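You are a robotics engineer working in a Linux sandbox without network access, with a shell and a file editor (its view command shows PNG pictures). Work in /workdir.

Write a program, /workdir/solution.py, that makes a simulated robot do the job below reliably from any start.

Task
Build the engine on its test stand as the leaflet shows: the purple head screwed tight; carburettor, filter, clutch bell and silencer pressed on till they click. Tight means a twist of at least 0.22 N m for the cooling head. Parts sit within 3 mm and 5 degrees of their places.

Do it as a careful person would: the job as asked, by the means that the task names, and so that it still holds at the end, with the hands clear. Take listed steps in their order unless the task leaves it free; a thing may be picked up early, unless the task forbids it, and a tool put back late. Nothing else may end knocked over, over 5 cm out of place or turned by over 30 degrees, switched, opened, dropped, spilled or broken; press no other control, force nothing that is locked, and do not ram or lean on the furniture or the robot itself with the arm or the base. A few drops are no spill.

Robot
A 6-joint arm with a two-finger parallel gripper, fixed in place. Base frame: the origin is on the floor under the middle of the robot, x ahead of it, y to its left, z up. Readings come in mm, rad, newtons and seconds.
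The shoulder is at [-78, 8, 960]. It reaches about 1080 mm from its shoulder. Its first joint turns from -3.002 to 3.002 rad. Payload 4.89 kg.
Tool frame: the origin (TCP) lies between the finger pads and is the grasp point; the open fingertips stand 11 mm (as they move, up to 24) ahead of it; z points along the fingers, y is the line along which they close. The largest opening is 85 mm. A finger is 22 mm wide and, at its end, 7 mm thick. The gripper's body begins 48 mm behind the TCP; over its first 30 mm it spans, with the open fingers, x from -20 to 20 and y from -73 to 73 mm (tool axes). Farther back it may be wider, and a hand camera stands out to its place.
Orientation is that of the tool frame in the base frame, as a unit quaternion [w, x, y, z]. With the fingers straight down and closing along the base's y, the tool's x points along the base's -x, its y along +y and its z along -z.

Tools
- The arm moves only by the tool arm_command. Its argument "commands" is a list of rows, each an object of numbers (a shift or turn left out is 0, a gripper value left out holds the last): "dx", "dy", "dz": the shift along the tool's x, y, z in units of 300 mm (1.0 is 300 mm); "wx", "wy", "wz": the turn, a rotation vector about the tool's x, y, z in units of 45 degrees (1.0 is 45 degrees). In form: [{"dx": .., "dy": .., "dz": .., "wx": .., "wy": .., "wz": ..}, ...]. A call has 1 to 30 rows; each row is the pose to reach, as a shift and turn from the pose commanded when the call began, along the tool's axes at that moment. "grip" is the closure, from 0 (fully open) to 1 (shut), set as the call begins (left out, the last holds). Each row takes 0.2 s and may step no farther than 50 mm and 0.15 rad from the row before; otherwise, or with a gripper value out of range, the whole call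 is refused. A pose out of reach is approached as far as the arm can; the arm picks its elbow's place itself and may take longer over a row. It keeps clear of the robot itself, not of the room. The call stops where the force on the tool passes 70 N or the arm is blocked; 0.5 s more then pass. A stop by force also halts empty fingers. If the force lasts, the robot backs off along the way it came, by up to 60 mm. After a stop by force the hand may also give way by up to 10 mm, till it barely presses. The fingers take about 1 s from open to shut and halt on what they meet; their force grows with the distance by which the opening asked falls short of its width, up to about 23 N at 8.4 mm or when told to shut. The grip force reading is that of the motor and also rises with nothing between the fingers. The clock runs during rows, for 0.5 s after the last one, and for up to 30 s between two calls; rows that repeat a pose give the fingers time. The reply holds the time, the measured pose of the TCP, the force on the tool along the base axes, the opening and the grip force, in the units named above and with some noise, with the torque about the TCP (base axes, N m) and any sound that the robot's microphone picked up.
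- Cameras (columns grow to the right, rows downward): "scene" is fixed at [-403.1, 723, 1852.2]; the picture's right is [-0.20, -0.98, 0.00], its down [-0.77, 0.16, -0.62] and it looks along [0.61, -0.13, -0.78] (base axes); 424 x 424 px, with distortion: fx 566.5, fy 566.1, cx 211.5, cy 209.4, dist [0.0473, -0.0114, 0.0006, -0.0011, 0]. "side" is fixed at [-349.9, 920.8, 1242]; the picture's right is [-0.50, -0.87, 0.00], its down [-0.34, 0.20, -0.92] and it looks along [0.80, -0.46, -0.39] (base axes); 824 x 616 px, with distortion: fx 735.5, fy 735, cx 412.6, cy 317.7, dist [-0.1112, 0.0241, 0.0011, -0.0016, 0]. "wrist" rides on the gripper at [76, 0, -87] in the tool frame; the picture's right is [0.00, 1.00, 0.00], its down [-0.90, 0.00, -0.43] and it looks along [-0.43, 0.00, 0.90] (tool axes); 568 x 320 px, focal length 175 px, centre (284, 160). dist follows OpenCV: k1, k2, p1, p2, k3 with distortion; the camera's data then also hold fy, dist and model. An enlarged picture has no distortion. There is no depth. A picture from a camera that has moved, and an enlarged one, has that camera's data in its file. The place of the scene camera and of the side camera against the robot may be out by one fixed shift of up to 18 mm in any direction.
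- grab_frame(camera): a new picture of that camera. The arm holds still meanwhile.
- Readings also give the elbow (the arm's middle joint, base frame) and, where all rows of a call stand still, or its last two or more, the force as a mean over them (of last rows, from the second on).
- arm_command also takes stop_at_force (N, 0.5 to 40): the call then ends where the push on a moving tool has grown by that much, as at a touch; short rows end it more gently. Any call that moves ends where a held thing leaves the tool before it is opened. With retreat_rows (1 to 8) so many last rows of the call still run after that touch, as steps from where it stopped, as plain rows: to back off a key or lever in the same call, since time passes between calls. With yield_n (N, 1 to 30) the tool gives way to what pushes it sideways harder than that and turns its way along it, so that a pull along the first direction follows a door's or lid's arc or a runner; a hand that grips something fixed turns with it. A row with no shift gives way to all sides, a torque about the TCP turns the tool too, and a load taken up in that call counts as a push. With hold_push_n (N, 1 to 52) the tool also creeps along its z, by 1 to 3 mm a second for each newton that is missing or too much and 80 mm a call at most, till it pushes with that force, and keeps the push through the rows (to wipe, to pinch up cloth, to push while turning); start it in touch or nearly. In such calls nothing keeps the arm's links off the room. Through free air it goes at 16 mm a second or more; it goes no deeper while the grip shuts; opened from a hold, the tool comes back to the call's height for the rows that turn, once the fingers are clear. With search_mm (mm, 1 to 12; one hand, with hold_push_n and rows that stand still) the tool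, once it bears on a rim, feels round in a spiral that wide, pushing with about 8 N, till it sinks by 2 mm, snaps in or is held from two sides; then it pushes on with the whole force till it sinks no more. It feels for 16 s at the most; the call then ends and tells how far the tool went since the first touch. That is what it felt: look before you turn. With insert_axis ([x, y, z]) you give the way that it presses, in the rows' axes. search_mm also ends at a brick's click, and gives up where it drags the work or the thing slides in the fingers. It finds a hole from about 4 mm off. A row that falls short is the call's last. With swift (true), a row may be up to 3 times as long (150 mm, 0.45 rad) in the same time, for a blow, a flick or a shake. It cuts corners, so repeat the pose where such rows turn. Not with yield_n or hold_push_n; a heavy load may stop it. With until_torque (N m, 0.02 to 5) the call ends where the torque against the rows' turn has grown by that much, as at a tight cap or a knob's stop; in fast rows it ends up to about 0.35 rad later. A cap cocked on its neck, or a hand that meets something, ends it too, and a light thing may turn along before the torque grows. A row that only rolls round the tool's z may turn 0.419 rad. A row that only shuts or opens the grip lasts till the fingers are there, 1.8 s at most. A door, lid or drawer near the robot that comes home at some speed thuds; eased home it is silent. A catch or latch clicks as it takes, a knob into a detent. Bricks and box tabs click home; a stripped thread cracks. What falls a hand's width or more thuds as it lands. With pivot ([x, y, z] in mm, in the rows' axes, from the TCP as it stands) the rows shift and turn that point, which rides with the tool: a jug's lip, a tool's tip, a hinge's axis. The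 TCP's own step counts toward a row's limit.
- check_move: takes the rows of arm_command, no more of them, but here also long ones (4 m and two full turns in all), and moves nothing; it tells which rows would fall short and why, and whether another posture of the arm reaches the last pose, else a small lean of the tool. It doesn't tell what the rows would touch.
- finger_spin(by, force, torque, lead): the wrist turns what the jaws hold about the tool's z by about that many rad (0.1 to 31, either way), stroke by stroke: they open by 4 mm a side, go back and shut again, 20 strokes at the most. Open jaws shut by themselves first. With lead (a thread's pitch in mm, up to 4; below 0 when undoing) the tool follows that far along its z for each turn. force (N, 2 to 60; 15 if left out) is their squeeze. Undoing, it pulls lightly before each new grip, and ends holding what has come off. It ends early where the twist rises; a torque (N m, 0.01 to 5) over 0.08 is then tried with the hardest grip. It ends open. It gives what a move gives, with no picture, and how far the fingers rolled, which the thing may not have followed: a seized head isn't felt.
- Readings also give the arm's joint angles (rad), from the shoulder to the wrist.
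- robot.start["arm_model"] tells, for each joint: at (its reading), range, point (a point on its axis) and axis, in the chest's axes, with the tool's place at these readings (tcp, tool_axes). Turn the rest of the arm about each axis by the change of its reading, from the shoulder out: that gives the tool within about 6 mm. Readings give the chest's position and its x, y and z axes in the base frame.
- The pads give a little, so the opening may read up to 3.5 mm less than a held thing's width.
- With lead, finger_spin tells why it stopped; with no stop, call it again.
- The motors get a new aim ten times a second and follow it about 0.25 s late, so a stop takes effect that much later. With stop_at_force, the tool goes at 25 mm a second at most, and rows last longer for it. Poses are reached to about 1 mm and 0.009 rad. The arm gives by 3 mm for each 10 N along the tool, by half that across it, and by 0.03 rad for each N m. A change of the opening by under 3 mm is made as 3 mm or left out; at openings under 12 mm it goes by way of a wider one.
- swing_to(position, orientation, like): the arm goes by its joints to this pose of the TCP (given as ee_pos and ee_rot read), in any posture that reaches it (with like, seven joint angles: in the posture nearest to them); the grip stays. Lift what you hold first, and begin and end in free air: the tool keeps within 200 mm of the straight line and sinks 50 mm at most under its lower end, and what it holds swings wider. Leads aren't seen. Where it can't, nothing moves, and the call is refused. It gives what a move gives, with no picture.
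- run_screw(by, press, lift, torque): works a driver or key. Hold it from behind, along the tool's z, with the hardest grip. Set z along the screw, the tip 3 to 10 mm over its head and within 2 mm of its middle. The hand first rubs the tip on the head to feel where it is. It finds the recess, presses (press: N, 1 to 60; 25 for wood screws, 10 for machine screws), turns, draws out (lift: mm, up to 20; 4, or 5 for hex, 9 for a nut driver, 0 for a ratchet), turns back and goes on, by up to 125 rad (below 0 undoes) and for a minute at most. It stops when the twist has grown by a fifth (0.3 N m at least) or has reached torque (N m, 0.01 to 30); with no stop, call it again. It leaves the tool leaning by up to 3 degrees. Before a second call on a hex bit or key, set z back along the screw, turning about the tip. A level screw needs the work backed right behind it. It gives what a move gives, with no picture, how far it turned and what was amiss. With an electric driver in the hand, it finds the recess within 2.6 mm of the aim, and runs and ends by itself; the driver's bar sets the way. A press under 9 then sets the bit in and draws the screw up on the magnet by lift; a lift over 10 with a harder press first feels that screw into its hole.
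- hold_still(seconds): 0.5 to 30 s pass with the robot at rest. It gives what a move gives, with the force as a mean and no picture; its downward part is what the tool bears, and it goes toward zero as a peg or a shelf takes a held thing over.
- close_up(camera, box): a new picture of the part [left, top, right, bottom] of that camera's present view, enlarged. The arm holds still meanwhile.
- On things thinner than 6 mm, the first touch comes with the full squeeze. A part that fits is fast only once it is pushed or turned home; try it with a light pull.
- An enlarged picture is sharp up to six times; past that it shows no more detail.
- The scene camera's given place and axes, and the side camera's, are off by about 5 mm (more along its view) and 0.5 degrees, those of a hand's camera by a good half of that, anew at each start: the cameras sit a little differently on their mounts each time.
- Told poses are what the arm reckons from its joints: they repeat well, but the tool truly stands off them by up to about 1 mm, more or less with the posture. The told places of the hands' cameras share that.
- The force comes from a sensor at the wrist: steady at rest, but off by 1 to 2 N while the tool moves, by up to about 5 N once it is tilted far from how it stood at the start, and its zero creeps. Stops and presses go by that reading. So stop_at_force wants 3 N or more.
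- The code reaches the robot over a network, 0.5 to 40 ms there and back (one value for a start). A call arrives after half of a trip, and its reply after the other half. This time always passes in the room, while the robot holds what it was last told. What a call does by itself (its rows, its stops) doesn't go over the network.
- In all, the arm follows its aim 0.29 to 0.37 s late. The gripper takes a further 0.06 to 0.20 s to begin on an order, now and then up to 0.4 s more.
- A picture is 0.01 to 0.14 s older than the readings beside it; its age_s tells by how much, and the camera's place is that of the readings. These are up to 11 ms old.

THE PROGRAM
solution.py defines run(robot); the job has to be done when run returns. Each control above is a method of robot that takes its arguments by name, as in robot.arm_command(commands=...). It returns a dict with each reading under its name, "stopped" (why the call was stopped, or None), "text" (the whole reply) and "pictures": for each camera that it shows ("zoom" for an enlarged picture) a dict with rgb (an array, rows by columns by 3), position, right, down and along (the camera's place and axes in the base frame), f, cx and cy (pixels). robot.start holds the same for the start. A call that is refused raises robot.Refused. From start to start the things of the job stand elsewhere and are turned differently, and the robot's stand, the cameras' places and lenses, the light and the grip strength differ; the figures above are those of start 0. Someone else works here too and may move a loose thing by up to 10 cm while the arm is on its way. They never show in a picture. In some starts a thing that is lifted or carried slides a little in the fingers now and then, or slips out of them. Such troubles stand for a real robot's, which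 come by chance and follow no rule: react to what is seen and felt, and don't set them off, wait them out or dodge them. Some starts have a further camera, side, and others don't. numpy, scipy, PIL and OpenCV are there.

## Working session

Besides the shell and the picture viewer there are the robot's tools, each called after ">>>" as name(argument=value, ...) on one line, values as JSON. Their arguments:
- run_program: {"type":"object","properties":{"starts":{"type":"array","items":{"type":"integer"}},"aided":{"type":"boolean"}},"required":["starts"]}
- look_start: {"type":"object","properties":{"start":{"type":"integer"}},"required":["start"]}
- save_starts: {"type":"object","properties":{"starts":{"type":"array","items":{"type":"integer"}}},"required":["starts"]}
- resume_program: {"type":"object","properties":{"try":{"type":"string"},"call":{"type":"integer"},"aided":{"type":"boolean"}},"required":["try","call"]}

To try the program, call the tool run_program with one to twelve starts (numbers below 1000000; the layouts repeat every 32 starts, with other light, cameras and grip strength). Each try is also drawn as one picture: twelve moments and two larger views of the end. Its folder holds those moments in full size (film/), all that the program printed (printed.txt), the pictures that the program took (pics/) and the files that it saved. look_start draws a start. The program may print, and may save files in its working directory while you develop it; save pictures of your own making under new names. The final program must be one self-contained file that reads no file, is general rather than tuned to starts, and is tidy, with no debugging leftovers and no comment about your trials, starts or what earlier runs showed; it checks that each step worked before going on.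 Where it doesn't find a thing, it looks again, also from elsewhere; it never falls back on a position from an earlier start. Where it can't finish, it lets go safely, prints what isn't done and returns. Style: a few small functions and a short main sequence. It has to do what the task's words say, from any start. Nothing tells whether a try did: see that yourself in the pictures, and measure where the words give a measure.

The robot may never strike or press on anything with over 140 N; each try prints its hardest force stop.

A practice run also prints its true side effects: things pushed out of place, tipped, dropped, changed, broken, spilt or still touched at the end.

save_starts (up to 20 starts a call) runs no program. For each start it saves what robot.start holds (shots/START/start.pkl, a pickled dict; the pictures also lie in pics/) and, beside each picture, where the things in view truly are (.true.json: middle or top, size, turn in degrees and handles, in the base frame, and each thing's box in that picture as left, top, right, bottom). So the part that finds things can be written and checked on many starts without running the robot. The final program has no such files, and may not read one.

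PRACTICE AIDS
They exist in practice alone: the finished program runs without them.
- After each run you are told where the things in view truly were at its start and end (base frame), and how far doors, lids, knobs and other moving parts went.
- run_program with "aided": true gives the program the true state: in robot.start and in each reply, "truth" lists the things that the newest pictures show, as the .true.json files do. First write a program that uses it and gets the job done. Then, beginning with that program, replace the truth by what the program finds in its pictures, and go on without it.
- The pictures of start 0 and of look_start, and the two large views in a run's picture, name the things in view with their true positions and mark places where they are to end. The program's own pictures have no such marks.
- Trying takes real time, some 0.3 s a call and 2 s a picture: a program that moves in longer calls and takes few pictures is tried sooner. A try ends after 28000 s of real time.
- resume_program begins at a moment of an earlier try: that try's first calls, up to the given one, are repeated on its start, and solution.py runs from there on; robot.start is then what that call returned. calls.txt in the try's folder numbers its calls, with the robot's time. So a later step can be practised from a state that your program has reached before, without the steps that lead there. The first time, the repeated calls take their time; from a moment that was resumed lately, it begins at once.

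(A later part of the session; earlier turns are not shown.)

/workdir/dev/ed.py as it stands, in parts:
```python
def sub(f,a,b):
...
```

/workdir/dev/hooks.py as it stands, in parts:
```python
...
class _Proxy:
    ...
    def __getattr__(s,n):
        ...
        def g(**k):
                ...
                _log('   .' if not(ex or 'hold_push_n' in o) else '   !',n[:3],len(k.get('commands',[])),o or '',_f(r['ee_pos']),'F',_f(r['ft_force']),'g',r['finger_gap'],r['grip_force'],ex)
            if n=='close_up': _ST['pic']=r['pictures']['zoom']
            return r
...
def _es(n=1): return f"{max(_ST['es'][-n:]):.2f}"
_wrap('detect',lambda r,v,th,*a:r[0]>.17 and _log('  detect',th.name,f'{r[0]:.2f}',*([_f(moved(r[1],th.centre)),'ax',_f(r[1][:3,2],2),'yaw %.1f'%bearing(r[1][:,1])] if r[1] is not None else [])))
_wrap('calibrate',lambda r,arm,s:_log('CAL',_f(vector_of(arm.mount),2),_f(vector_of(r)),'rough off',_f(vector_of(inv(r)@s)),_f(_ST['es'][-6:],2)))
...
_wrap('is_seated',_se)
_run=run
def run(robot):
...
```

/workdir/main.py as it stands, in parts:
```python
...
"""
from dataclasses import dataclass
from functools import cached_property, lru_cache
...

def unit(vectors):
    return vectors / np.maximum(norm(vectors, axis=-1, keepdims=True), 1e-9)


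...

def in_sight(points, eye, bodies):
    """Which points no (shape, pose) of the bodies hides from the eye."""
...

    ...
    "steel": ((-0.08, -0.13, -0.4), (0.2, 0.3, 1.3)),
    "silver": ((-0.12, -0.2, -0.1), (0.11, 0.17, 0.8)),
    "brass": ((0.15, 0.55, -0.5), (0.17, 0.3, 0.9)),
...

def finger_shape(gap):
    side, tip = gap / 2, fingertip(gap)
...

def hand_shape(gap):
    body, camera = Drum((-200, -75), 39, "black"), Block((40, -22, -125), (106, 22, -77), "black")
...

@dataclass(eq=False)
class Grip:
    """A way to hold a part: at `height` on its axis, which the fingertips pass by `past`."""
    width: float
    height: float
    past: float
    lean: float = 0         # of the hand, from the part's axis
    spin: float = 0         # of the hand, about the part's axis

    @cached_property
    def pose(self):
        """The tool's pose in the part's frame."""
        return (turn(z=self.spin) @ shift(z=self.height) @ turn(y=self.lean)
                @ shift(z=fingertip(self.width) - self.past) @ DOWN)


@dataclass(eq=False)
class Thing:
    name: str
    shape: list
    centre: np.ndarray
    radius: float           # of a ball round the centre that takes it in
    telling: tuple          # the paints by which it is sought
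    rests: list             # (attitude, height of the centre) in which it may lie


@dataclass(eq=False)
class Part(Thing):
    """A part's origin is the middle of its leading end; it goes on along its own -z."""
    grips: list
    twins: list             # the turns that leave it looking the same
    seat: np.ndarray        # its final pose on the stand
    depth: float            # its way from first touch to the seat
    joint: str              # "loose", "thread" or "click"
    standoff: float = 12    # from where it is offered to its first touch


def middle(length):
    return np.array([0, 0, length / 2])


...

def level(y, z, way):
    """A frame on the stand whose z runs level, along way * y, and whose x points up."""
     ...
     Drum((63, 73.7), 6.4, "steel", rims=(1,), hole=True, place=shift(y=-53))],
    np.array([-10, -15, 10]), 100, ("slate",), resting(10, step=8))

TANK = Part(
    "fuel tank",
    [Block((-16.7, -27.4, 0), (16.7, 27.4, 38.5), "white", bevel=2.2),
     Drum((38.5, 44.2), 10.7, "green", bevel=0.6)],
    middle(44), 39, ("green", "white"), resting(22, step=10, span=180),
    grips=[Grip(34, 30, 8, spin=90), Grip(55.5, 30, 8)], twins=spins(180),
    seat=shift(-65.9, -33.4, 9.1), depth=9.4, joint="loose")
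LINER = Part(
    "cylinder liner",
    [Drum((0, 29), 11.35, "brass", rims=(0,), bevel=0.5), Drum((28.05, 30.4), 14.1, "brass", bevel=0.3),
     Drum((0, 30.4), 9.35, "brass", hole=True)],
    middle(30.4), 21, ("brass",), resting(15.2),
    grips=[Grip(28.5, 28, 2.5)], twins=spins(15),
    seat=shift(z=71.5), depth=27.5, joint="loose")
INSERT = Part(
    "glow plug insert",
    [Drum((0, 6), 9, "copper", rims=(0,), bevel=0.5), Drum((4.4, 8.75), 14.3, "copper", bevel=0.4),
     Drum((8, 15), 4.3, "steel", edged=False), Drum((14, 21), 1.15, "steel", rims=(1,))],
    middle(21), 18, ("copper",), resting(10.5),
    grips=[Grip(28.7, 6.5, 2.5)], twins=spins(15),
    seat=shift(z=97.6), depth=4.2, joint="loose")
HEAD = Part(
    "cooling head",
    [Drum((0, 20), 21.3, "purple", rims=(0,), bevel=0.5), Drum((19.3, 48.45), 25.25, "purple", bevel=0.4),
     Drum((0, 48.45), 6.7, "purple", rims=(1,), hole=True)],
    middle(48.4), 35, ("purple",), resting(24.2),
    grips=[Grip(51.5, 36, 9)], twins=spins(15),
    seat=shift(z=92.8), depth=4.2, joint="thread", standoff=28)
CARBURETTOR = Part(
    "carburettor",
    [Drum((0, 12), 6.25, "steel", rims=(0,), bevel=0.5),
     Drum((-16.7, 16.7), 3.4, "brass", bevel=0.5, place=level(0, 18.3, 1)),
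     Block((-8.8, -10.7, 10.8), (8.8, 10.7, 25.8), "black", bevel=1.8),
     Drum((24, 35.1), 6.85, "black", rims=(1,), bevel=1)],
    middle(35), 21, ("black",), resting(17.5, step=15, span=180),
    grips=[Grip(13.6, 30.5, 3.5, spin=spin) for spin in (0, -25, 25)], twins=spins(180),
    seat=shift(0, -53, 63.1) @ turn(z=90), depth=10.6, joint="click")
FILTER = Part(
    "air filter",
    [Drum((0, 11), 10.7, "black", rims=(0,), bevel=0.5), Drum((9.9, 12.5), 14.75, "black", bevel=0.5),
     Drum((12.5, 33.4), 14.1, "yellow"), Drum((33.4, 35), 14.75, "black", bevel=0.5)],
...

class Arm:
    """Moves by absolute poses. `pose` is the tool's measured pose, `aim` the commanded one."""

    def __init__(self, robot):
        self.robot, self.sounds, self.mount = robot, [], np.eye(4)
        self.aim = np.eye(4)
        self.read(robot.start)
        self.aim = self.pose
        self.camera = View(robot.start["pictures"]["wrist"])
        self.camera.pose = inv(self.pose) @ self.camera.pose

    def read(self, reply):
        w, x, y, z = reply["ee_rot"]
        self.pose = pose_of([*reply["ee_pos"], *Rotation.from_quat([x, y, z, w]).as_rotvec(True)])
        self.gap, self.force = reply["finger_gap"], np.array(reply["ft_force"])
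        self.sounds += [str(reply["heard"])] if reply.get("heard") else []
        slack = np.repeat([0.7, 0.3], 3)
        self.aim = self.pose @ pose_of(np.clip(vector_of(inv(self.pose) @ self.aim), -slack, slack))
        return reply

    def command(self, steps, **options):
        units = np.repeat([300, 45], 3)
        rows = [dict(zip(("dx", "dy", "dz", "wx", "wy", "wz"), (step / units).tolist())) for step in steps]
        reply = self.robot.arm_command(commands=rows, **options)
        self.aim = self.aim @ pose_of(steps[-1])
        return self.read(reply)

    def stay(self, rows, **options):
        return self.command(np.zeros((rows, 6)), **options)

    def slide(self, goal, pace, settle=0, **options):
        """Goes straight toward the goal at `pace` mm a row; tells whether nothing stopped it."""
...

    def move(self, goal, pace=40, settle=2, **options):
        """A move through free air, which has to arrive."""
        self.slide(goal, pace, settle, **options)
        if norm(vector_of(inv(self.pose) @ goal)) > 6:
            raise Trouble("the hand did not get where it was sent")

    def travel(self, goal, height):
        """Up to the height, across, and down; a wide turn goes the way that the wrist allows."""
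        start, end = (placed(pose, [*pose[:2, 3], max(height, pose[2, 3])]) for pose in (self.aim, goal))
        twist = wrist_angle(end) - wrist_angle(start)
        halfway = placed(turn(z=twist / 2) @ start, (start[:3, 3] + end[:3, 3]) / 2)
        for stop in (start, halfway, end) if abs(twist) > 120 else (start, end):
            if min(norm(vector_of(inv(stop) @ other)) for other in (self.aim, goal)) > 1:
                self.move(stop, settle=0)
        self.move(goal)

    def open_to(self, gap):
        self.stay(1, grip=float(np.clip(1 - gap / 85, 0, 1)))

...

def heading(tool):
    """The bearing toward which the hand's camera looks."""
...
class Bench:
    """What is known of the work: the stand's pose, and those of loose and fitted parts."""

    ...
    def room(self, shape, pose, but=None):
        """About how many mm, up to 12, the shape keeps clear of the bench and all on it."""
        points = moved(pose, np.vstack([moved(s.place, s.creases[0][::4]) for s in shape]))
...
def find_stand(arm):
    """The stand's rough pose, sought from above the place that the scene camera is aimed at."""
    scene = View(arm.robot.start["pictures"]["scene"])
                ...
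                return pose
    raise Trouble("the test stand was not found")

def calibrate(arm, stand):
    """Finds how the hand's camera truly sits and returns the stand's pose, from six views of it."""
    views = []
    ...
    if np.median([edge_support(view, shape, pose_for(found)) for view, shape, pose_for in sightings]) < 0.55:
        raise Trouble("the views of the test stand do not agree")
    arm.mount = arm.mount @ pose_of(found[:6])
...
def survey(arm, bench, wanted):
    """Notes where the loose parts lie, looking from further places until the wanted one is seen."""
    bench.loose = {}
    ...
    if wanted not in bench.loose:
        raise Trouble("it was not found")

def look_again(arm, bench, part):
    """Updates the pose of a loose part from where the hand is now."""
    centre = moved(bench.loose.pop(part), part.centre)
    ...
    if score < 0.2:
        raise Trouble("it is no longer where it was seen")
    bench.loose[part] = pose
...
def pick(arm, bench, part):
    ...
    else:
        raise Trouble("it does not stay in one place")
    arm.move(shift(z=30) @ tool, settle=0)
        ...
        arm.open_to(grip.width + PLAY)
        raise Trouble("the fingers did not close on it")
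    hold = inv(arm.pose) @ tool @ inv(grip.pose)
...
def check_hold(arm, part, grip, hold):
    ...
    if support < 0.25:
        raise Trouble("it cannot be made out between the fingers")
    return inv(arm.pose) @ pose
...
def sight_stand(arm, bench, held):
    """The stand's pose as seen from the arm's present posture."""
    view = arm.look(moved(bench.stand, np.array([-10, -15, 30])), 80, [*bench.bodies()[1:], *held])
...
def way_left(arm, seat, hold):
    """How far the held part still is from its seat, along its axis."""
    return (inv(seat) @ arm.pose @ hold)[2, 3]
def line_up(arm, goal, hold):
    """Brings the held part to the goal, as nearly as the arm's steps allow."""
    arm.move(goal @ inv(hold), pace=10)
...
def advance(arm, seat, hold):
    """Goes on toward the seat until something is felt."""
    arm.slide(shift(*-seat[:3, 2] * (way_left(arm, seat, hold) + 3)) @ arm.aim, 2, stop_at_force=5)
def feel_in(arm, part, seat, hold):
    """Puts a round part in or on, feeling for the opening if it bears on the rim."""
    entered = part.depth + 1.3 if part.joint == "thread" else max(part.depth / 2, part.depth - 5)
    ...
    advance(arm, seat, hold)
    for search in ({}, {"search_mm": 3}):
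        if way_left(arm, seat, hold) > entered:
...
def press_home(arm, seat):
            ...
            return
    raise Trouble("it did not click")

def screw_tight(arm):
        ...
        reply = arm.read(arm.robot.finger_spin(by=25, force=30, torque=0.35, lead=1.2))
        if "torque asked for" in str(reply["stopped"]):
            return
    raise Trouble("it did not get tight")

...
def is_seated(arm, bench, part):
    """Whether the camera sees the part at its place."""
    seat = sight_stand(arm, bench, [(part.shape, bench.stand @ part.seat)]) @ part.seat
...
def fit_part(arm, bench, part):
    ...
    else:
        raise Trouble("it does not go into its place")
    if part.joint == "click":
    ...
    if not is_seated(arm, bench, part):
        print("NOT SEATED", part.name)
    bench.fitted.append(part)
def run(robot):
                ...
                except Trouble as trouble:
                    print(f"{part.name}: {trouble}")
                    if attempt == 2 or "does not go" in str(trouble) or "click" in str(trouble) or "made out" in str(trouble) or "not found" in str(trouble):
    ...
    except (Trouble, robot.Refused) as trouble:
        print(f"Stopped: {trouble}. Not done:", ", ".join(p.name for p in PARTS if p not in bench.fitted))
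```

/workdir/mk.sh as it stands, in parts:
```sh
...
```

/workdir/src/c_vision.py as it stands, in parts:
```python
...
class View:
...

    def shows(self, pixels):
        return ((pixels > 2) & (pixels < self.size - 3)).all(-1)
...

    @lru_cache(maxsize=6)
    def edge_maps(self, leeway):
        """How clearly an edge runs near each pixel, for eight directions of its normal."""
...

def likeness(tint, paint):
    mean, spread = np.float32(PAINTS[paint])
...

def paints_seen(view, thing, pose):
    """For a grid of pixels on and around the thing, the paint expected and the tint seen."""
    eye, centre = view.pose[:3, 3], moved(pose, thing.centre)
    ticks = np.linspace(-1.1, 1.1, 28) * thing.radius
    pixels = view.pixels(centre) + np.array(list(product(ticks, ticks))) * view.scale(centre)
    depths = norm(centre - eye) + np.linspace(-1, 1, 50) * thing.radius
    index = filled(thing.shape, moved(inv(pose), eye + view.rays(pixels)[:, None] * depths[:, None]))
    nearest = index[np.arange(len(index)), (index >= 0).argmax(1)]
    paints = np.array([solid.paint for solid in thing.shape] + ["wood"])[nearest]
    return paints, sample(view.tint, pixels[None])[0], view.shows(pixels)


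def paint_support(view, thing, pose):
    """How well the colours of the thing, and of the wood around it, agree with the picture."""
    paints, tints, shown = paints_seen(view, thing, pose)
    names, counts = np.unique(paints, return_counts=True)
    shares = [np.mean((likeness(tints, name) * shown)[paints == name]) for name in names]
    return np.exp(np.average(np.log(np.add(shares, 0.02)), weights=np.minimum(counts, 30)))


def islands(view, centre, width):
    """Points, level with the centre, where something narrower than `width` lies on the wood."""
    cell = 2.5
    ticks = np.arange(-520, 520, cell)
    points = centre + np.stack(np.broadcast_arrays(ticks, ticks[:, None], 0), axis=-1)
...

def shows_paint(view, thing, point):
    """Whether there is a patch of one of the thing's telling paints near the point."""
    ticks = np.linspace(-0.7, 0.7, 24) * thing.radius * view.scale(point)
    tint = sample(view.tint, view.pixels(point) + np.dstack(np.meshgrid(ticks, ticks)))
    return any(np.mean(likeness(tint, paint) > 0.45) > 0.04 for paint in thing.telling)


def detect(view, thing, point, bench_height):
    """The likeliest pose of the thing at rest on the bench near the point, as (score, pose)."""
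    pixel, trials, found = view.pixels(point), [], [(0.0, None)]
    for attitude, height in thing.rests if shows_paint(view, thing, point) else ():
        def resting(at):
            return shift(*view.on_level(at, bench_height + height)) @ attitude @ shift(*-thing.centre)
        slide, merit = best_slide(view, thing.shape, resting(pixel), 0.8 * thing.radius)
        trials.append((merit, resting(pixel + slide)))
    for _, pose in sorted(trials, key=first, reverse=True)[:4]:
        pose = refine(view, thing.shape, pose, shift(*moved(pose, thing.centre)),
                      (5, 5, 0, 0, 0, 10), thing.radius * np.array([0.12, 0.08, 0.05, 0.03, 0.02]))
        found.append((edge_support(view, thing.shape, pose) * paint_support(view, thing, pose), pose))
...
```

```bash
cd /workdir && export OMP_NUM_THREADS=1 && python3 - <<'EOF'
exec(open('dev/ed.py').read())
# geometry
sub('a','from dataclasses import dataclass','from dataclasses import dataclass, replace')
sub('a','def unit(','''def distance(a, b):
    """How far two poses are apart, a degree counting as a millimetre."""
    return norm(vector_of(inv(a) @ b))


def unit(''')
cut('a','def in_sight',None,'''def crease_points(shape):
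    return np.vstack([moved(solid.place, solid.creases[0][::4]) for solid in shape])


def in_sight(points, eye, bodies):
    """Which points no (shape, pose) of the bodies hides from the eye."""
    toward = unit(eye - points)[:, None]
    from_point = np.r_[0:6:0.75, 6:30:2, 30:110:5][:, None]
    from_eye = np.minimum(np.r_[50:130:6], norm(eye - points, axis=1)[:, None])[..., None]
    rays = np.hstack([points[:, None] + toward * from_point, eye - toward * from_eye])
    return np.all([(filled(shape, moved(inv(pose), rays), 0.15) < 0).all(1)
                   for shape, pose in bodies], axis=0)


''')
# things
sub('b','def finger_shape','@lru_cache\ndef finger_shape');sub('b','def hand_shape','@lru_cache\ndef hand_shape')
sub('b','    "silver":','    "teeth": ((-0.03, -0.05, -0.9), (0.25, 0.35, 1.6)),\n    "silver":')
cut('b','@dataclass(eq=False)\nclass Thing','def level','''@dataclass(eq=False)
class Rest:
    """A way to lie on the bench, with the centre at `height`; `step` is 360 for a round outline."""
    height: float
    tilt: float = 0
    roll: float = 0
    step: int = 15

    @cached_property
    def attitude(self):
        return turn(y=-self.tilt) @ turn(z=self.roll)


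@dataclass(eq=False)
class Thing:
    name: str
    shape: list
    centre: np.ndarray
    radius: float           # of a ball round the centre that takes it in
    telling: tuple          # the paints by which it is sought
    rests: list             # the usual one first


@dataclass(eq=False)
class Part(Thing):
    """A part's origin is the middle of its leading end; it goes on along its own -z."""
    grips: list             # in which it can be fitted
    waists: list            # where else it can be held, to move it or to turn it over
    twins: list             # the turns that leave it looking the same
    seat: np.ndarray        # its final pose on the stand
    depth: float            # its way from first touch to the seat
    joint: str              # "loose", "thread" or "click"
    standoff: float = 12    # from where it is offered to its first touch

    @cached_property
    def other_grips(self):
        """The waists, taken at every lean at which the fingers miss the rest of the part."""
        grips = [replace(waist, lean=lean) for waist in self.waists for lean in range(-170, 190, 10)]
        return [grip for grip in grips if filled(
            finger_shape(grip.width), moved(inv(grip.pose), crease_points(self.shape)), 0.6).max() < 0]


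@dataclass
class Hold:
    """A part in the fingers: its pose in the tool's frame, and that pose as the camera sees it."""
    part: Part
    grip: Grip
    pose: np.ndarray
    seen: np.ndarray


def middle(length):
    return np.array([0, 0, length / 2])


def spins(step):
    return [turn(z=angle) for angle in range(0, 360, step)]


''')
sub('b','("slate",), resting(10, step=8))','("slate",), [Rest(10, step=8)])')
cut('b','TANK = Part(',None,'''TANK = Part(
    "fuel tank",
    [Block((-16.7, -27.4, 0), (16.7, 27.4, 38.5), "white", bevel=2.2),
     Drum((38.5, 44.2), 10.7, "green", bevel=0.6)],
    middle(44), 39, ("green", "white"),
    [Rest(22, step=12), Rest(17, 90), Rest(28, 90, 90), Rest(22, 180)],
    grips=[Grip(34, 30, 8, spin=90), Grip(56, 30, 8)], waists=[Grip(34, 22, 4, spin=90), Grip(56, 22, 4)],
    twins=spins(180), seat=shift(-65.9, -33.4, 9.1), depth=9.4, joint="loose")
LINER = Part(
    "cylinder liner",
    [Drum((0, 29), 11.35, "brass", rims=(0,), bevel=0.5), Drum((28.05, 30.4), 14.1, "brass", bevel=0.3),
     Drum((0, 30.4), 9.35, "brass", hole=True)],
    middle(30.4), 21, ("brass",), [Rest(15.2, step=360), Rest(12.8, 84.4), Rest(15.2, 180, step=360)],
    grips=[Grip(28.5, 28, 2.5)], waists=[Grip(28.5, 29, 5), Grip(22.7, 14, 3)],
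    twins=spins(15), seat=shift(z=71.5), depth=27.5, joint="loose")
INSERT = Part(
    "glow plug insert",
    [Drum((0, 6), 9, "copper", rims=(0,), bevel=0.5), Drum((4.4, 8.75), 14.3, "copper", bevel=0.4),
     Drum((8, 15), 4.3, "steel", edged=False), Drum((14, 21), 1.15, "steel", rims=(1,))],
    middle(21), 18, ("copper",), [Rest(10.5, step=360), Rest(8.5, 137)],
    grips=[Grip(28.7, 6.5, 2.5)], waists=[Grip(28.7, 7, 1.5, aside=aside) for aside in (-6, 6)],
    twins=spins(15), seat=shift(z=97.6), depth=4.2, joint="loose")
HEAD = Part(
    "cooling head",
    [Drum((0, 20), 21.3, "purple", rims=(0,), bevel=0.5), Drum((19.3, 48.45), 25.25, "purple", bevel=0.4),
     Drum((0, 48.45), 6.7, "purple", rims=(1,), hole=True)],
    middle(48.4), 35, ("purple",), [Rest(24.2, step=360), Rest(25.5, 90), Rest(24.2, 180, step=360)],
    grips=[Grip(51.5, 36, 9)], waists=[Grip(51.5, 34, 7)],
    twins=spins(15), seat=shift(z=92.8), depth=4.2, joint="thread", standoff=28)
CARBURETTOR = Part(
    "carburettor",
    [Drum((0, 12), 6.25, "steel", rims=(0,), bevel=0.5),
     Drum((-16.7, 16.7), 3.4, "brass", bevel=0.5, place=level(0, 18.3, 1)),
     Block((-8.8, -10.7, 10.8), (8.8, 10.7, 25.8), "black", bevel=1.8),
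     Drum((24, 35.1), 6.85, "black", rims=(1,), bevel=1)],
    middle(35), 21, ("black",), [Rest(17.5), Rest(8.9, 90), Rest(17.5, 180)],
    grips=[Grip(13.6, 30.5, 3.5, spin=spin) for spin in (0, -25, 25)],
    waists=[Grip(17.8, 19, 3, spin=90), Grip(33.6, 18.3, 2)],
    twins=spins(180), seat=shift(0, -53, 63.1) @ turn(z=90), depth=10.6, joint="click")
FILTER = Part(
    "air filter",
    [Drum((0, 11), 10.7, "black", rims=(0,), bevel=0.5), Drum((9.9, 12.5), 14.75, "black", bevel=0.5),
     Drum((12.5, 33.4), 14.1, "yellow"), Drum((33.4, 35), 14.75, "black", bevel=0.5)],
    middle(35), 23, ("black", "yellow"), [Rest(17.5, step=360), Rest(14.7, 90), Rest(17.5, 180, step=360)],
    grips=[Grip(29.3, 24, 9)], waists=[Grip(29.3, 23, 5)],
    twins=spins(15), seat=shift(0, -53, 90) @ turn(z=90), depth=9.4, joint="click")
FLYWHEEL = Part(
    "flywheel",
    [Drum((0, 11.75), 19.35, "red"), Drum((0, 11.75), 4, "red", hole=True)],
    middle(11.75), 20.5, ("red",), [Rest(22.5, 90), Rest(5.9, step=360)],
    grips=[Grip(39.2, 7, 9, lean=65), Grip(39.2, 9, 2, lean=-30, spin=180, aside=-4)], waists=[Grip(39.2, 6, 5)],
    twins=[flip @ spin for flip in (np.eye(4), shift(z=11.75) @ turn(x=180)) for spin in spins(5)],
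    seat=level(-70.8, 50.2, -1), depth=27, joint="loose")
BELL = Part(
    "clutch bell",
    [Drum((0, 13.5), 16.55, "black", bevel=1), Drum((13.5, 22), 8.9, "teeth", rims=()),
     Drum((0, 22), 3.9, "black", hole=True)],
    middle(22), 20, ("black",), [Rest(19.7, 90), Rest(11, step=360), Rest(11, 180, step=360)],
    grips=[Grip(33.5, 14.5, 9, lean=65), Grip(33.5, 10, 3, lean=-30, spin=180, aside=-4)],
    waists=[Grip(33.5, 8, 3)], twins=spins(5), seat=level(-82.6, 50.2, -1), depth=16, joint="click")
SILENCER = Part(
    "silencer",
    [Drum((0, 15.3), 9.75, "silver", rims=(0,)), Drum((15.3, 27.2), (9.75, 13.7), "silver", rims=()),
     Drum((27.2, 77.5), 13.7, "silver", rims=()), Drum((77.5, 93.1), (13.7, 6), "silver", rims=(1,)),
     Drum((93.1, 103.4), 3.9, "silver", rims=(1,))],
    middle(103.4), 53, ("silver",), [Rest(16.7, 90, step=8)],
    grips=[Grip(27.3, 46, 7, lean=90)], waists=[Grip(27.3, 50, 5)],
    twins=spins(5), seat=level(26.9, 75.7, 1), depth=9.8, joint="click")

PARTS = [TANK, LINER, INSERT, HEAD, CARBURETTOR, FILTER, FLYWHEEL, BELL, SILENCER]


''')
sub('b',"    spin: float = 0         # of the hand, about the part's axis\n","    spin: float = 0         # of the hand, about the part's axis\n    aside: float = 0        # of the fingers' middle, from the place held\n")
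sub('b','@ shift(z=fingertip(self.width) - self.past) @ DOWN)','@ shift(-self.aside, 0, fingertip(self.width) - self.past) @ DOWN)')
# vision
cut('c','def paints_seen','def islands','''def paints_seen(view, thing, pose):
    """For a grid of pixels on and around the thing, the paint expected and the tint seen."""
    eye, centre = view.pose[:3, 3], moved(pose, thing.centre)
    pixels = view.grid(centre, 1.1 * thing.radius)
    depths = norm(centre - eye) + np.linspace(-1, 1, 50)[:, None] * thing.radius
    index = filled(thing.shape, moved(inv(pose), eye + view.rays(pixels)[..., None, :] * depths))
    nearest = np.take_along_axis(index, (index >= 0).argmax(-1)[..., None], -1)[..., 0]
    paints = np.array([solid.paint for solid in thing.shape] + ["wood"])[nearest]
    return paints, sample(view.tint, pixels), view.shows(pixels)


def paint_support(view, thing, pose):
    """How well the thing's colours and gear teeth, and the wood around it, agree with the picture."""
    paints, tints, shown = paints_seen(view, thing, pose)
    names, counts = np.unique(paints, return_counts=True)
    shares = [np.mean((likeness(tints, name) * shown)[paints == name]) for name in names]
    support = np.exp(np.average(np.log(np.add(shares, 0.02)), weights=np.minimum(counts, 30)))
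    if any(solid.paint == "teeth" for solid in thing.shape):
        ridged = contrast(tints)[paints == "teeth"] > 0.4
        support *= np.sqrt((ridged.sum() + 3) / (ridged.size + 10))
    return support


''')
sub('c','def likeness(','''def contrast(tints):
    return cv2.morphologyEx(tints, cv2.MORPH_GRADIENT, np.ones((3, 3))).max(-1)


def likeness(''')
sub('c','    def shows(self','''    def grid(self, point, radius):
        """A square grid of pixels over what lies within the radius round the point."""
        ticks = np.linspace(-radius, radius, 28) * self.scale(point)
        return self.pixels(point) + np.dstack(np.meshgrid(ticks, ticks))

    def shows(self''')
cut('c','def shows_paint','    for _, pose in sorted','''def shows_paint(view, thing, point):
    """Whether there is a patch of one of the thing's telling paints near the point."""
    tints = sample(view.tint, view.grid(point, 0.7 * thing.radius))
    return any(np.mean(likeness(tints, paint) > 0.45) > 0.04 for paint in thing.telling)


def detect(view, thing, rests, point, bench_height):
    """The likeliest pose of the thing, in one of the rests near the point, as (score, pose)."""
    def resting(pixel):
        centre = view.on_level(pixel, bench_height + rest.height)
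        return shift(*centre) @ spin @ rest.attitude @ shift(*-thing.centre)

    start, trials, found = view.pixels(point), [], [(0.0, None)]
    for rest in rests if shows_paint(view, thing, point) else ():
        for spin in spins(rest.step):
            slide, merit = best_slide(view, thing.shape, resting(start), 0.8 * thing.radius)
            trials.append((merit, resting(start + slide)))
''')
sub('c','reverse=True)[:4]','reverse=True)[:3 + 3 * len(rests)]')
# arm
cut('d','class Arm:','    def read(','''class Arm:
    """Moves by absolute poses. `pose` is the tool's measured pose, `aim` the commanded one."""

    def __init__(self, robot):
        self.robot, self.sounds, self.hold = robot, [], None
        self.mount = self.aim = np.eye(4)
        self.read(robot.start)
        self.aim = self.pose
        self.camera = View(robot.start["pictures"]["wrist"])
        self.camera.pose = inv(self.pose) @ self.camera.pose
        self.shoulder = np.add(robot.start["chest position"], robot.start["arm_model"]["point"][0])

    def posture(self, tool):
        """How many mm of the arm's length this pose leaves to spare, and the wrist's twist in it."""
        wrist = tool[:3, 3] - 242 * tool[:3, 2] - self.shoulder
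        side = turn(z=bearing(wrist) - np.degrees(np.arcsin(133 / max(norm(wrist[:2]), 133))))[:3, 1]
        link = unit(np.cross(tool[:3, 2], side))
        return 817 - norm(wrist - 133 * side - 100 * link), bearing(-link @ tool[:3, :3])

    def reaches(self, tool):
        spare, twist = self.posture(tool)
        return spare > 6 and abs(twist) < 140

    def within_reach(self, tool):
        inward = shift(*unit((self.shoulder - tool[:3, 3])[:2]))
        while self.posture(tool)[0] < 6:
            tool = inward @ tool
        return tool

''')
cut('d','    def move(','    def open_to','''    def move(self, goal, pace=40, settle=2, **options):
        """A move through free air, which has to arrive."""
        self.slide(goal, pace, settle, **options)
        if distance(self.pose, goal) > 6:
            raise Trouble("the hand did not get where it was sent")

    def travel(self, goal, height):
        """Up to the height, across, and down; a wide turn goes the way that the wrist allows."""
        start, end = (self.within_reach(placed(pose, [*pose[:2, 3], max(height, pose[2, 3])]))
                      for pose in (self.aim, goal))
        twist = self.posture(end)[1] - self.posture(start)[1]
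        halfway = self.within_reach(placed(turn(z=twist / 2) @ start, (start[:3, 3] + end[:3, 3]) / 2))
        for stop in (start, halfway, end) if abs(twist) > 120 else (start, end):
            if min(distance(stop, self.aim), distance(stop, goal)) > 1:
                self.move(stop, settle=0)
        self.move(goal)

''')
sub('d','''        self.aim = self.aim @ pose_of(steps[-1])
        return self.read(reply)
''','''        self.aim = self.aim @ pose_of(steps[-1])
        self.read(reply)
        if self.hold and self.gap < self.hold.grip.width - 8:
            self.hold = None
            raise Trouble("it slipped out of the fingers")
        return reply
''')
cut('d','def heading(',None,'')
EOF
cat > src/e_job.py <<'EOF'
# ---------------------------------------------------------------- finding things

class Bench:
    """What is known of the work: the stand's pose, and those of loose and fitted parts."""

    def __init__(self):
        self.stand, self.loose, self.fitted = None, {}, []
        self.upset = set()      # parts that may have fallen over
        self.bare = []          # points with nothing but wood around them

    @property
    def height(self):
        return self.stand[2, 3]

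    def point(self, x, y, z):
        return moved(self.stand, np.array([x, y, z]))

    def bodies(self, but=None):
        return [(STAND.shape, self.stand),
                *((part.shape, self.stand @ part.seat) for part in self.fitted if part is not but),
                *((part.shape, pose) for part, pose in self.loose.items() if part is not but)]

    def within(self, point):
        """Whether the point lies on the part of the bench that the arm can work on."""
        x, y, _ = moved(inv(self.stand), point)
        return -330 < x < 220 and -470 < y < 340

    def room(self, shape, pose, but=None):
        """About how many mm, up to 12, the shape keeps clear of the bench and all on it."""
        points = moved(pose, crease_points(shape))
        near = [(solid, moved(inv(at), points)) for body, at in self.bodies(but)
                for solid in body if not solid.hole]
        for margin in (12, 8, 4, 1) if points[:, 2].min() > self.height + 1 else ():
            if not any(solid.contains(local, -margin).any() for solid, local in near):
                return margin
        return 0

    def detect(self, view, part, point):
        return detect(view, part, part.rests if part in self.upset else part.rests[:1], point, self.height)


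def find_stand(arm):
    """The stand's rough pose, sought from above the place that the scene camera is aimed at."""
    scene = View(arm.robot.start["pictures"]["scene"])
    centre = scene.on_level(scene.middle, BENCH_GUESS + 10)
    for aside in (0, 150, -80):
        vantage = shift(*centre) @ turn(z=bearing(centre)) @ shift(-40, aside, 320) @ DOWN
        arm.move(arm.within_reach(vantage))
        for point in islice(islands(arm.overview(), centre, 170), 6):
            score, pose = detect(arm.look(point, 160), STAND, STAND.rests, point, BENCH_GUESS)
            if score > 0.4:
                return pose
    raise Trouble("the test stand was not found")


def calibrate(arm, stand):
    """Finds how the hand's camera truly sits and returns the stand's pose, from six views of it."""
    views = []
    for x, y, way, lean in ((-20, -40, -90, 0), (-20, 10, -60, 35), (-45, -10, 0, 35),
                            (20, -10, 0, 0), (-20, -40, 60, 35), (-20, 30, 90, 0)):
        arm.move(arm.within_reach(stand @ shift(x, y, 180) @ turn(z=way) @ turn(y=-lean) @ DOWN), settle=3)
        views.append(arm.look(moved(stand, np.array([-15, -10, 35])), 90))

    def seen_from(i):
        camera = views[i].pose
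        return lambda u: (camera @ inv(camera @ pose_of(u[:6])) @ stand
                          @ pose_of(u[6:12] + u[12 + 6 * i:18 + 6 * i]))
    sightings = [(view, STAND.shape, seen_from(i)) for i, view in enumerate(views)]
    mount, place, joint_play = (3, 3, 5, 0.3, 0.3, 0.3), (8, 8, 8, 0, 0, 2), (0.4,) * 3 + (0.03,) * 3
    found = adjust(sightings, mount + place + joint_play * len(views), (12, 9, 6, 4, 2.5, 1.5, 1, 0.6, 0.5))
    if np.median([edge_support(view, shape, pose_for(found)) for view, shape, pose_for in sightings]) < 0.55:
        raise Trouble("the views of the test stand do not agree")
    arm.mount = arm.mount @ pose_of(found[:6])
    return stand @ pose_of(found[6:12])


def bare_places(view, bench):
    """Points on the near half of the bench, those with the plainest wood around them first."""
    def clutter(point):
        pixels = view.grid(point, 50)
        tints = sample(view.tint, pixels)
        return contrast(tints).max() + np.mean(1 - likeness(tints, "wood") * view.shows(pixels))
    return sorted((bench.point(x, y, 0) for x in range(-220, -120, 30) for y in range(-210, 180, 30)),
                  key=clutter)


def survey(arm, bench, wanted):
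    """Notes where the loose parts lie, looking from further places until the wanted one is seen."""
    bench.loose, bench.bare = {}, []
    scores = {part: 0.25 for part in PARTS if part not in bench.fitted}
    for x, y, z, way in ((-130, -20, 330, 0), (-70, 150, 280, -40), (-70, -170, 280, 40), (-220, 0, 280, 0)):
        arm.travel(arm.within_reach(bench.stand @ shift(x, y, z) @ turn(z=way) @ DOWN), bench.height + 200)
        arm.open_to(85)
        overview = arm.overview()
        bench.bare = bench.bare or bare_places(overview, bench)
        for point in filter(bench.within, islands(overview, bench.point(0, -50, 15), 75)):
            if in_sight(point[None], overview.pose[:3, 3], overview.obstacles + bench.bodies()):
                view = arm.look(point, 70, bench.bodies())
                score, pose, part = max(((*bench.detect(view, part, point), part) for part in scores), key=first)
                if score > scores[part]:
                    scores[part], bench.loose[part] = score, pose
        if scores[wanted] > 0.38:
            break
    if wanted not in bench.loose:
        bench.upset.add(wanted)
        raise Trouble("it was not found")


def look_again(arm, bench, part):
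    """Updates the pose of a loose part from where the hand is now."""
    centre = moved(bench.loose.pop(part), part.centre)
    score, pose = bench.detect(arm.look(centre, 1.3 * part.radius + 10, bench.bodies()), part, centre)
    if score < 0.22:
        raise Trouble("it is no longer where it was seen")
    bench.loose[part] = pose


def see_in_hand(arm):
    """The held part's pose in the tool's frame, as the camera sees it."""
    part, before = arm.hold.part, arm.pose @ arm.hold.seen
    view = arm.look(moved(before, part.centre), part.radius + 8)
    pads = arm.pose @ shift(z=fingertip(arm.gap) - arm.hold.grip.past)
    trials = []
    for swing in (0, -10, 10, -22, 22):
        pose = pads @ turn(y=swing) @ inv(pads) @ before
        slide = best_slide(view, part.shape, pose, 10)[0] / view.scale(moved(pose, part.centre))
        for start in [shift(*view.pose[:3, 1] * slide[1]) @ pose] + [pose] * (swing == 0):
            fit = refine(view, part.shape, start, pads, (2, 0.3, 2, 0.3, 3, 0.5))
            trials.append((edge_support(view, part.shape, fit) - 0.01 * min(distance(fit, before), 8), fit))
    support, pose = max(trials, key=first)
    if support < 0.25:
        raise Trouble("it cannot be made out between the fingers")
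    return inv(arm.pose) @ pose


def check_hold(arm):
    """Allows for any slide of the held part since it was last looked at."""
    hold, seen = arm.hold, see_in_hand(arm)
    change = vector_of(inv(hold.seen) @ seen)
    if norm(change[:3]) > 1.2 or norm(change[3:]) > 2.5:
        hold.pose, hold.seen = seen @ inv(hold.seen) @ hold.pose, seen


def sight_stand(arm, bench, held):
    """The stand's pose as seen from the arm's present posture."""
    view = arm.look(bench.point(-10, -15, 30), 80, [*bench.bodies()[1:], held])
    pose = refine(view, STAND.shape, bench.stand, bench.stand, (1, 1, 0.3, 0, 0, 0))
    return pose if edge_support(view, STAND.shape, pose) > 0.6 else bench.stand


def is_seated(arm, bench, part):
    """Whether the camera sees the part at its place."""
    seat = sight_stand(arm, bench, (part.shape, bench.stand @ part.seat)) @ part.seat
    view = arm.look(moved(seat, part.centre), part.radius + 8, bench.bodies(part))
    pose = refine(view, part.shape, seat, seat, (0.2, 0.2, 3, 0.5, 0.5, 3))
    error = vector_of(inv(seat) @ pose)
    return edge_support(view, part.shape, pose) > 0.3 and norm(error[:3]) < 2.5 and norm(error[3:]) < 4.5


# ---------------------------------------------------------------- handling parts

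def ease_of(arm, bench, part, grip, tool):
    """How well the hand can stand at this pose to take or leave the part; None if it cannot."""
    tilt = angle_between(tool[:3, 2], DOWN[:3, 2])
    if tilt < 63 and abs(tool[2, 1]) < 0.27 and arm.reaches(shift(z=45) @ tool):
        room = bench.room(hand_shape(grip.width + PLAY), tool, part)
        spare, twist = arm.posture(tool)
        if room:
            return room + min(spare, 30) / 15 - tilt / 10 - 15 * abs(tool[2, 1]) - abs(twist) / 45


def choose_grip(arm, bench, part):
    """The easiest grip that the part can be fitted in, else one to set it down better with."""
    for grips in (part.grips, part.other_grips):
        options = []
        for grip, twin in product(grips, part.twins):
            tool = bench.loose[part] @ twin @ grip.pose
            ease = ease_of(arm, bench, part, grip, tool)
            if ease is not None and grip in part.grips:
                options.append((ease - 1.5 * grips.index(grip), grip, tool))
            elif ease is not None:
                options += [(ease + merit, grip, tool)
                            for merit, _ in ways_down(arm, bench, part, grip, inv(grip.pose))]
        if options:
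            return max(options, key=first)[1:]
    del bench.loose[part]
    raise Trouble("the hand cannot get at it")


def ways_down(arm, bench, part, grip, held):
    """(merit, pose of the tool) for each way to leave a part held thus at a bare place."""
    place = bench.bare[0]
    for (rank, rest), twin in product(enumerate(part.rests), spins(180)):
        pose = shift(z=rest.height) @ rest.attitude @ twin @ shift(*-part.centre)
        tool = pose @ inv(held)
        tool = shift(*place) @ turn(z=bearing(place) + 120 - bearing(tool[:, 1])) @ tool
        ease = ease_of(arm, bench, part, grip, tool)
        if ease is not None:
            yield ease - 20 * rank, tool


def reach_for(arm, bench, part):
    """Brings the open hand over the part; returns the grip and the tool's pose for it."""
    if part not in bench.loose:
        survey(arm, bench, part)
    for _ in range(3):
        grip, planned = choose_grip(arm, bench, part)
        arm.open_to(grip.width + PLAY)
        arm.travel(shift(z=45) @ planned, bench.height + 190)
        look_again(arm, bench, part)
        tool = min((bench.loose[part] @ twin @ grip.pose for twin in part.twins),
                   key=lambda tool: distance(tool, planned))
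        if distance(tool, planned) < 12 and ease_of(arm, bench, part, grip, tool) is not None:
            return grip, tool
    raise Trouble("it does not stay in one place")


def pick(arm, bench, part):
    grip, tool = reach_for(arm, bench, part)
    arm.move(shift(z=30) @ tool, settle=0)
    arm.move(tool, pace=4, settle=1, stop_at_force=6)
    arm.open_to(0)
    del bench.loose[part]
    if abs(arm.gap - grip.width) > 3:
        arm.open_to(grip.width + PLAY)
        raise Trouble("the fingers did not close on it")
    x, _, z = moved(inv(arm.pose), tool[:3, 3])
    held = shift(x, 0, z) @ inv(grip.pose)
    arm.hold = Hold(part, grip, held, held)
    arm.hold.seen = see_in_hand(arm)
    bench.upset.add(part)


def carry(arm, bench, tool):
    """Takes the held part across the bench, no higher than it has to go."""
    hand, hold, way = hand_shape(arm.gap), arm.hold, vector_of(inv(arm.aim) @ tool)
    path = [arm.aim @ pose_of(share * way) for share in np.linspace(0, 1, 24)]
    for height in bench.height + np.arange(110, 230, 15):
        poses = [placed(pose, [*pose[:2, 3], height]) for pose in path]
        if height >= tool[2, 3] and all(
                min(bench.room(hand, pose), bench.room(hold.part.shape, pose @ hold.pose)) >= 8 for pose in poses):
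            break
    arm.travel(tool, height)


def let_go(arm, grip):
    arm.ease()
    arm.hold = None
    arm.open_to(grip.width + PLAY)
    arm.move(arm.aim @ shift(z=-45), pace=20)


def set_down(arm, bench):
    """Stands the held part on a bare place of the bench."""
    hold = arm.hold
    ways = [*ways_down(arm, bench, hold.part, hold.grip, hold.pose)]
    if not ways:
        raise Trouble("there is no way to set it down")
    tool = max(ways, key=first)[1]
    carry(arm, bench, shift(z=15) @ tool)
    arm.slide(shift(z=-6) @ tool, 1.5, stop_at_force=4)
    bench.loose[hold.part] = arm.pose @ hold.pose
    let_go(arm, hold.grip)


def take(arm, bench, part):
    """Gets the part into a grip that it can be fitted in, setting it down in between if need be."""
    for _ in range(4):
        pick(arm, bench, part)
        if arm.hold.grip in part.grips:
            return
        set_down(arm, bench)
    raise Trouble("it cannot be brought into a fit grip")


# ---------------------------------------------------------------- fitting

def way_left(arm, seat):
    """How far the held part still is from its seat, along its axis."""
    return (inv(seat) @ arm.pose @ arm.hold.pose)[2, 3]


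def line_up(arm, goal):
    """Brings the held part to the goal, as nearly as the arm's steps allow."""
    arm.move(goal @ inv(arm.hold.pose), pace=10)
    for _ in range(2):
        error = goal[:3, :2] @ (inv(goal) @ arm.pose @ arm.hold.pose)[:2, 3]
        if norm(error) > 0.5:
            arm.move(shift(*-error) @ arm.aim)


def advance(arm, seat):
    """Goes on toward the seat until something is felt."""
    arm.slide(shift(*-seat[:3, 2] * (way_left(arm, seat) + 3)) @ arm.aim, 2, stop_at_force=5)


def feel_in(arm, part, seat):
    """Puts a round part in or on, feeling for the opening if it bears on the rim."""
    entered = part.depth + 1.3 if part.joint == "thread" else max(part.depth / 2, part.depth - 5)
    line_up(arm, seat @ shift(z=part.depth + part.standoff - 8))
    advance(arm, seat)
    for search in ({}, {"search_mm": 3}):
        if way_left(arm, seat) > entered:
            arm.push(-seat[:3, 2], 7, 4, **search)
    arm.ease()
    if 5 < way_left(arm, seat) < entered:
        advance(arm, seat)
    return way_left(arm, seat) < min(entered, 8)


def set_in_tray(arm, part, seat):
    """Dips a corner of the tank into the tray, slides it against two walls and levels it."""
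    corner, tilt = shift(*part.shape[0].low), turn(3.5, -5.5)
    arm.move(seat @ shift(4, 4, part.depth + 2) @ corner @ tilt @ inv(arm.hold.pose @ corner), pace=10)
    for axis, then in ((2, 0.7), (0, 0), (1, 0)):
        arm.slide(shift(*-9 * seat[:3, axis]) @ arm.aim, 0.4, stop_at_force=4)
        arm.aim = shift(*then * seat[:3, axis]) @ arm.aim
    pivot = arm.hold.pose @ corner
    arm.slide(shift(*seat[:3, :3] @ [-0.5, -0.5, 0]) @ arm.aim @ pivot @ inv(pivot @ tilt), 0.7, stop_at_force=20)
    arm.push(-seat[:3, 2], 12, 6)
    return way_left(arm, seat) < 3


def press_home(arm, seat):
    for force in (20, 26, 32):
        arm.push(-seat[:3, 2], force, 8)
        if any("snap" in sound or "click" in sound for sound in arm.sounds):
            return
    raise Trouble("it did not click")


def screw_tight(arm):
    for _ in range(4):
        reply = arm.read(arm.robot.finger_spin(by=25, force=30, torque=0.35, lead=1.2))
        if "torque asked for" in str(reply["stopped"]):
            return
    raise Trouble("it did not get tight")


def fit_part(arm, bench, part):
    take(arm, bench, part)
    arm.sounds.clear()
    hold, offered = arm.hold, bench.stand @ part.seat @ shift(z=part.depth + part.standoff)
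    carry(arm, bench, offered @ inv(hold.pose))
    for _ in range(4):
        check_hold(arm)
        seat = sight_stand(arm, bench, (part.shape, arm.pose @ hold.pose)) @ part.seat
        if (set_in_tray if part is TANK else feel_in)(arm, part, seat):
            break
        arm.move(offered @ inv(hold.pose), pace=5)
    else:
        raise Trouble("it does not go into its place")
    if part.joint == "click":
        press_home(arm, seat)
    if part.joint == "thread":
        screw_tight(arm)
    let_go(arm, hold.grip)
    if not is_seated(arm, bench, part):
        print("NOT SEATED", part.name)
    bench.fitted.append(part)


def run(robot):
    arm, bench = Arm(robot), Bench()
    try:
        bench.stand = calibrate(arm, find_stand(arm))
        for part in PARTS:
            for attempt in range(4):
                try:
                    fit_part(arm, bench, part)
                    break
                except Trouble as trouble:
                    print(f"{part.name}: {trouble}")
                    if attempt == 3 or arm.hold:
                        raise
    except (Trouble, robot.Refused) as trouble:
        print(f"Stopped: {trouble}. Not done:", ", ".join(p.name for p in PARTS if p not in bench.fitted))
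EOF
python3 - <<'EOF'
exec(open('dev/ed.py').read())
cut('h',"_wrap('detect'","_run=run",'''def _de(r,v,th,rests,pt,h):
    if r[0]>.17: _log('  detect',th.name,f'{r[0]:.2f}',_f(moved(r[1],th.centre)),'ax',_f(r[1][:3,2],2),'yaw %.1f'%bearing(r[1][:,1]))
    if r[0]>.17 or _ST.get('near'): _keep('detect',_ST['arm'],part=th.name,point=pt,height=h,res=r,rests=len(rests))
_wrap('detect',_de)
_init=Arm.__init__
def _i(s,r): _init(s,r); _ST['arm']=s
Arm.__init__=_i
_la=look_again
def look_again(*a):
    _ST['near']=True
    try: return _la(*a)
    finally: _ST['near']=False
_wrap('calibrate',lambda r,arm,s:_log('CAL',_f(vector_of(arm.mount),2),_f(vector_of(r)),'rough off',_f(vector_of(inv(r)@s)),_f(_ST['es'][-6:],2)))
_wrap('pick',lambda r,arm,b,p,*a:_log('PICK',p.name,'gap',arm.gap,'post',_f(arm.posture(arm.pose),0),'spin',arm.hold.grip.spin,'lean',arm.hold.grip.lean,'roll %.0f'%np.degrees(arm.pose[2,1])))
def _ch(r,arm,*a):
    h=arm.hold; P=shift(z=fingertip(arm.gap)-h.grip.past); _log(' HOLD' if h.seen is not h.pose else ' HOLD0',h.part.name,_f(vector_of(inv(P)@r@inv(h.seen)@P)),_es(6),'gap',arm.gap); _keep('hold',arm,part=h.part.name,grip=vars(h.grip),hold=h.pose,seen=h.seen,res=r)
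_wrap('see_in_hand',_ch)
_wrap('sight_stand',lambda r,arm,b,*a:_log('  sight',_f(_ST['ref'][:3]),_es()))
for _n in('feel_in','set_in_tray'): _wrap(_n,lambda r,arm,p,seat:_log(' IN',p.name,r,_f(vector_of(inv(seat)@arm.pose@arm.hold.pose))))
_wrap('advance',lambda r,arm,seat:_log('  adv',_f(vector_of(inv(seat)@arm.pose@arm.hold.pose))))
_wrap('refine',lambda r,v,s,p,*a:_ST.__setitem__('ref',vector_of(inv(p)@r)))
def _se(r,arm,b,p): _log(' SEATED',p.name,r,_f(_ST['ref']),_es()); _keep('seated',arm,part=p.name,stand=b.stand,fitted=[q.name for q in b.fitted])
_wrap('is_seated',_se)
''')
EOF
./mk.sh dev/hooks.py; cat > dev/u.py <<'EOF'
from dv import *
import time
class R: start=pickle.load(open('shots/1/start.pkl','rb'))
arm=Arm(R);print(arm.posture(arm.pose),R.start['joint angles'],arm.posture(shift(494.3,774.7,971.2)@turn(z=45)@DOWN))
_,C,_=pickle.load(open('dev/cal3.pkl','rb'));b=Bench();b.stand=C[1][1]
S=pickle.load(open(f'runs/009_start1/shots.pkl','rb'))
b.bare=bare_places(View(S['full'],C[1][0]),b);print(moved(inv(b.stand),np.array(b.bare[:3])).round())
for P in PARTS:
    k=P.name.split()[-1][:4];c=np.array(S['truth'][k]['centre']);sc,b.loose[P]=b.detect(View(S[k],C[1][0]),P,c)
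    if P is BELL: print(sc,b.detect(file_view('011_start0',269)[0],P,np.array([643.7,487.3,759.6])))
for P in PARTS:
    t=time.time();g,tool=choose_grip(arm,b,P);print(P.name,g,np.round(arm.posture(tool)),round(np.degrees(tool[2,1])),len(P.other_grips),round(time.time()-t,1))
EOF
python3 dev/u.py
```

```text
(np.float64(400.79919538058294), np.float64(-0.6348373637611864)) [0.009, -0.456, 0.0, 2.077, 1.62, 1.573, 0.007] (np.float64(-1.4741379803343762), np.float64(-7.120248543675812))
[[-130. -120.   -0.]
 [-130.   60.    0.]
 [-130.   90.    0.]]
0.6017557214228186 (np.float64(0.5768470116863227), array([[ -0.        ,  -0.70788234,   0.70633038, 636.87926647],
       [  0.        ,  -0.70633038,  -0.70788234, 494.2059845 ],
       [  1.        ,   0.        ,   0.        , 759.24979978],
       [  0.        ,   0.        ,   0.        ,   1.        ]]))Traceback (most recent call last):
  File "/workdir/dev/u.py", line 12, in <module>
    t=time.time();g,tool=choose_grip(arm,b,P);print(P.name,g,np.round(arm.posture(tool)),round(np.degrees(tool[2,1])),len(P.other_grips),round(time.time()-t,1))
                         ~~~~~~~~~~~^^^^^^^^^
  File "/workdir/main.py", line 907, in choose_grip
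    raise Trouble("the hand cannot get at it")
main.Trouble: the hand cannot get at it
```

```bash
cd /workdir && export OMP_NUM_THREADS=1 && python3 - <<'EOF'
s=open('dev/u.py').read();s=s[:s.rindex('for P in PARTS')]+'''
P=TANK
for g,tw in product(P.other_grips,P.twins):
    tool=b.loose[P]@tw@g.pose
    if abs(g.lean)<65 and arm.posture(shift(z=45)@tool)[0]>-10: print(g.spin,g.lean,np.round(arm.posture(shift(z=45)@tool)),b.room(hand_shape(g.width+PLAY),tool,P),[round(m) for m,_ in ways_down(arm,b,P,g,inv(g.pose))],end=' | ')
'''
open('dev/u2.py','w').write(s)
EOF
python3 dev/u2.py | tail -1
```

```text
90 -50 [ -8. -76.] 0 [4, 4, -31] | 90 -40 [ -9. -76.] 0 [9, 9] | 90 40 [ -9. 104.] 0 [9, 9, -32] | 90 50 [ -8. 104.] 0 [-31] | 0 -60 [133.  14.] 0 [-10] | 0 -50 [128.  18.] 0 [-11] | 0 -40 [111.  20.] 0 [9, 9] | 0 -30 [83. 21.] 0 [10, 10] | 0 -20 [48. 22.] 0 [11, 11] | 0 -10 [ 7. 22.] 0 [12, 12] | 0 10 [   7. -158.] 12 [12, 12] | 0 20 [  48. -158.] 0 [11, 11] | 0 30 [  83. -159.] 0 [10, 10] | 0 40 [ 111. -160.] 0 [9, 9] | 0 50 [ 128. -162.] 0 [-11] | 0 60 [ 133. -166.] 0 [-10] | 
```

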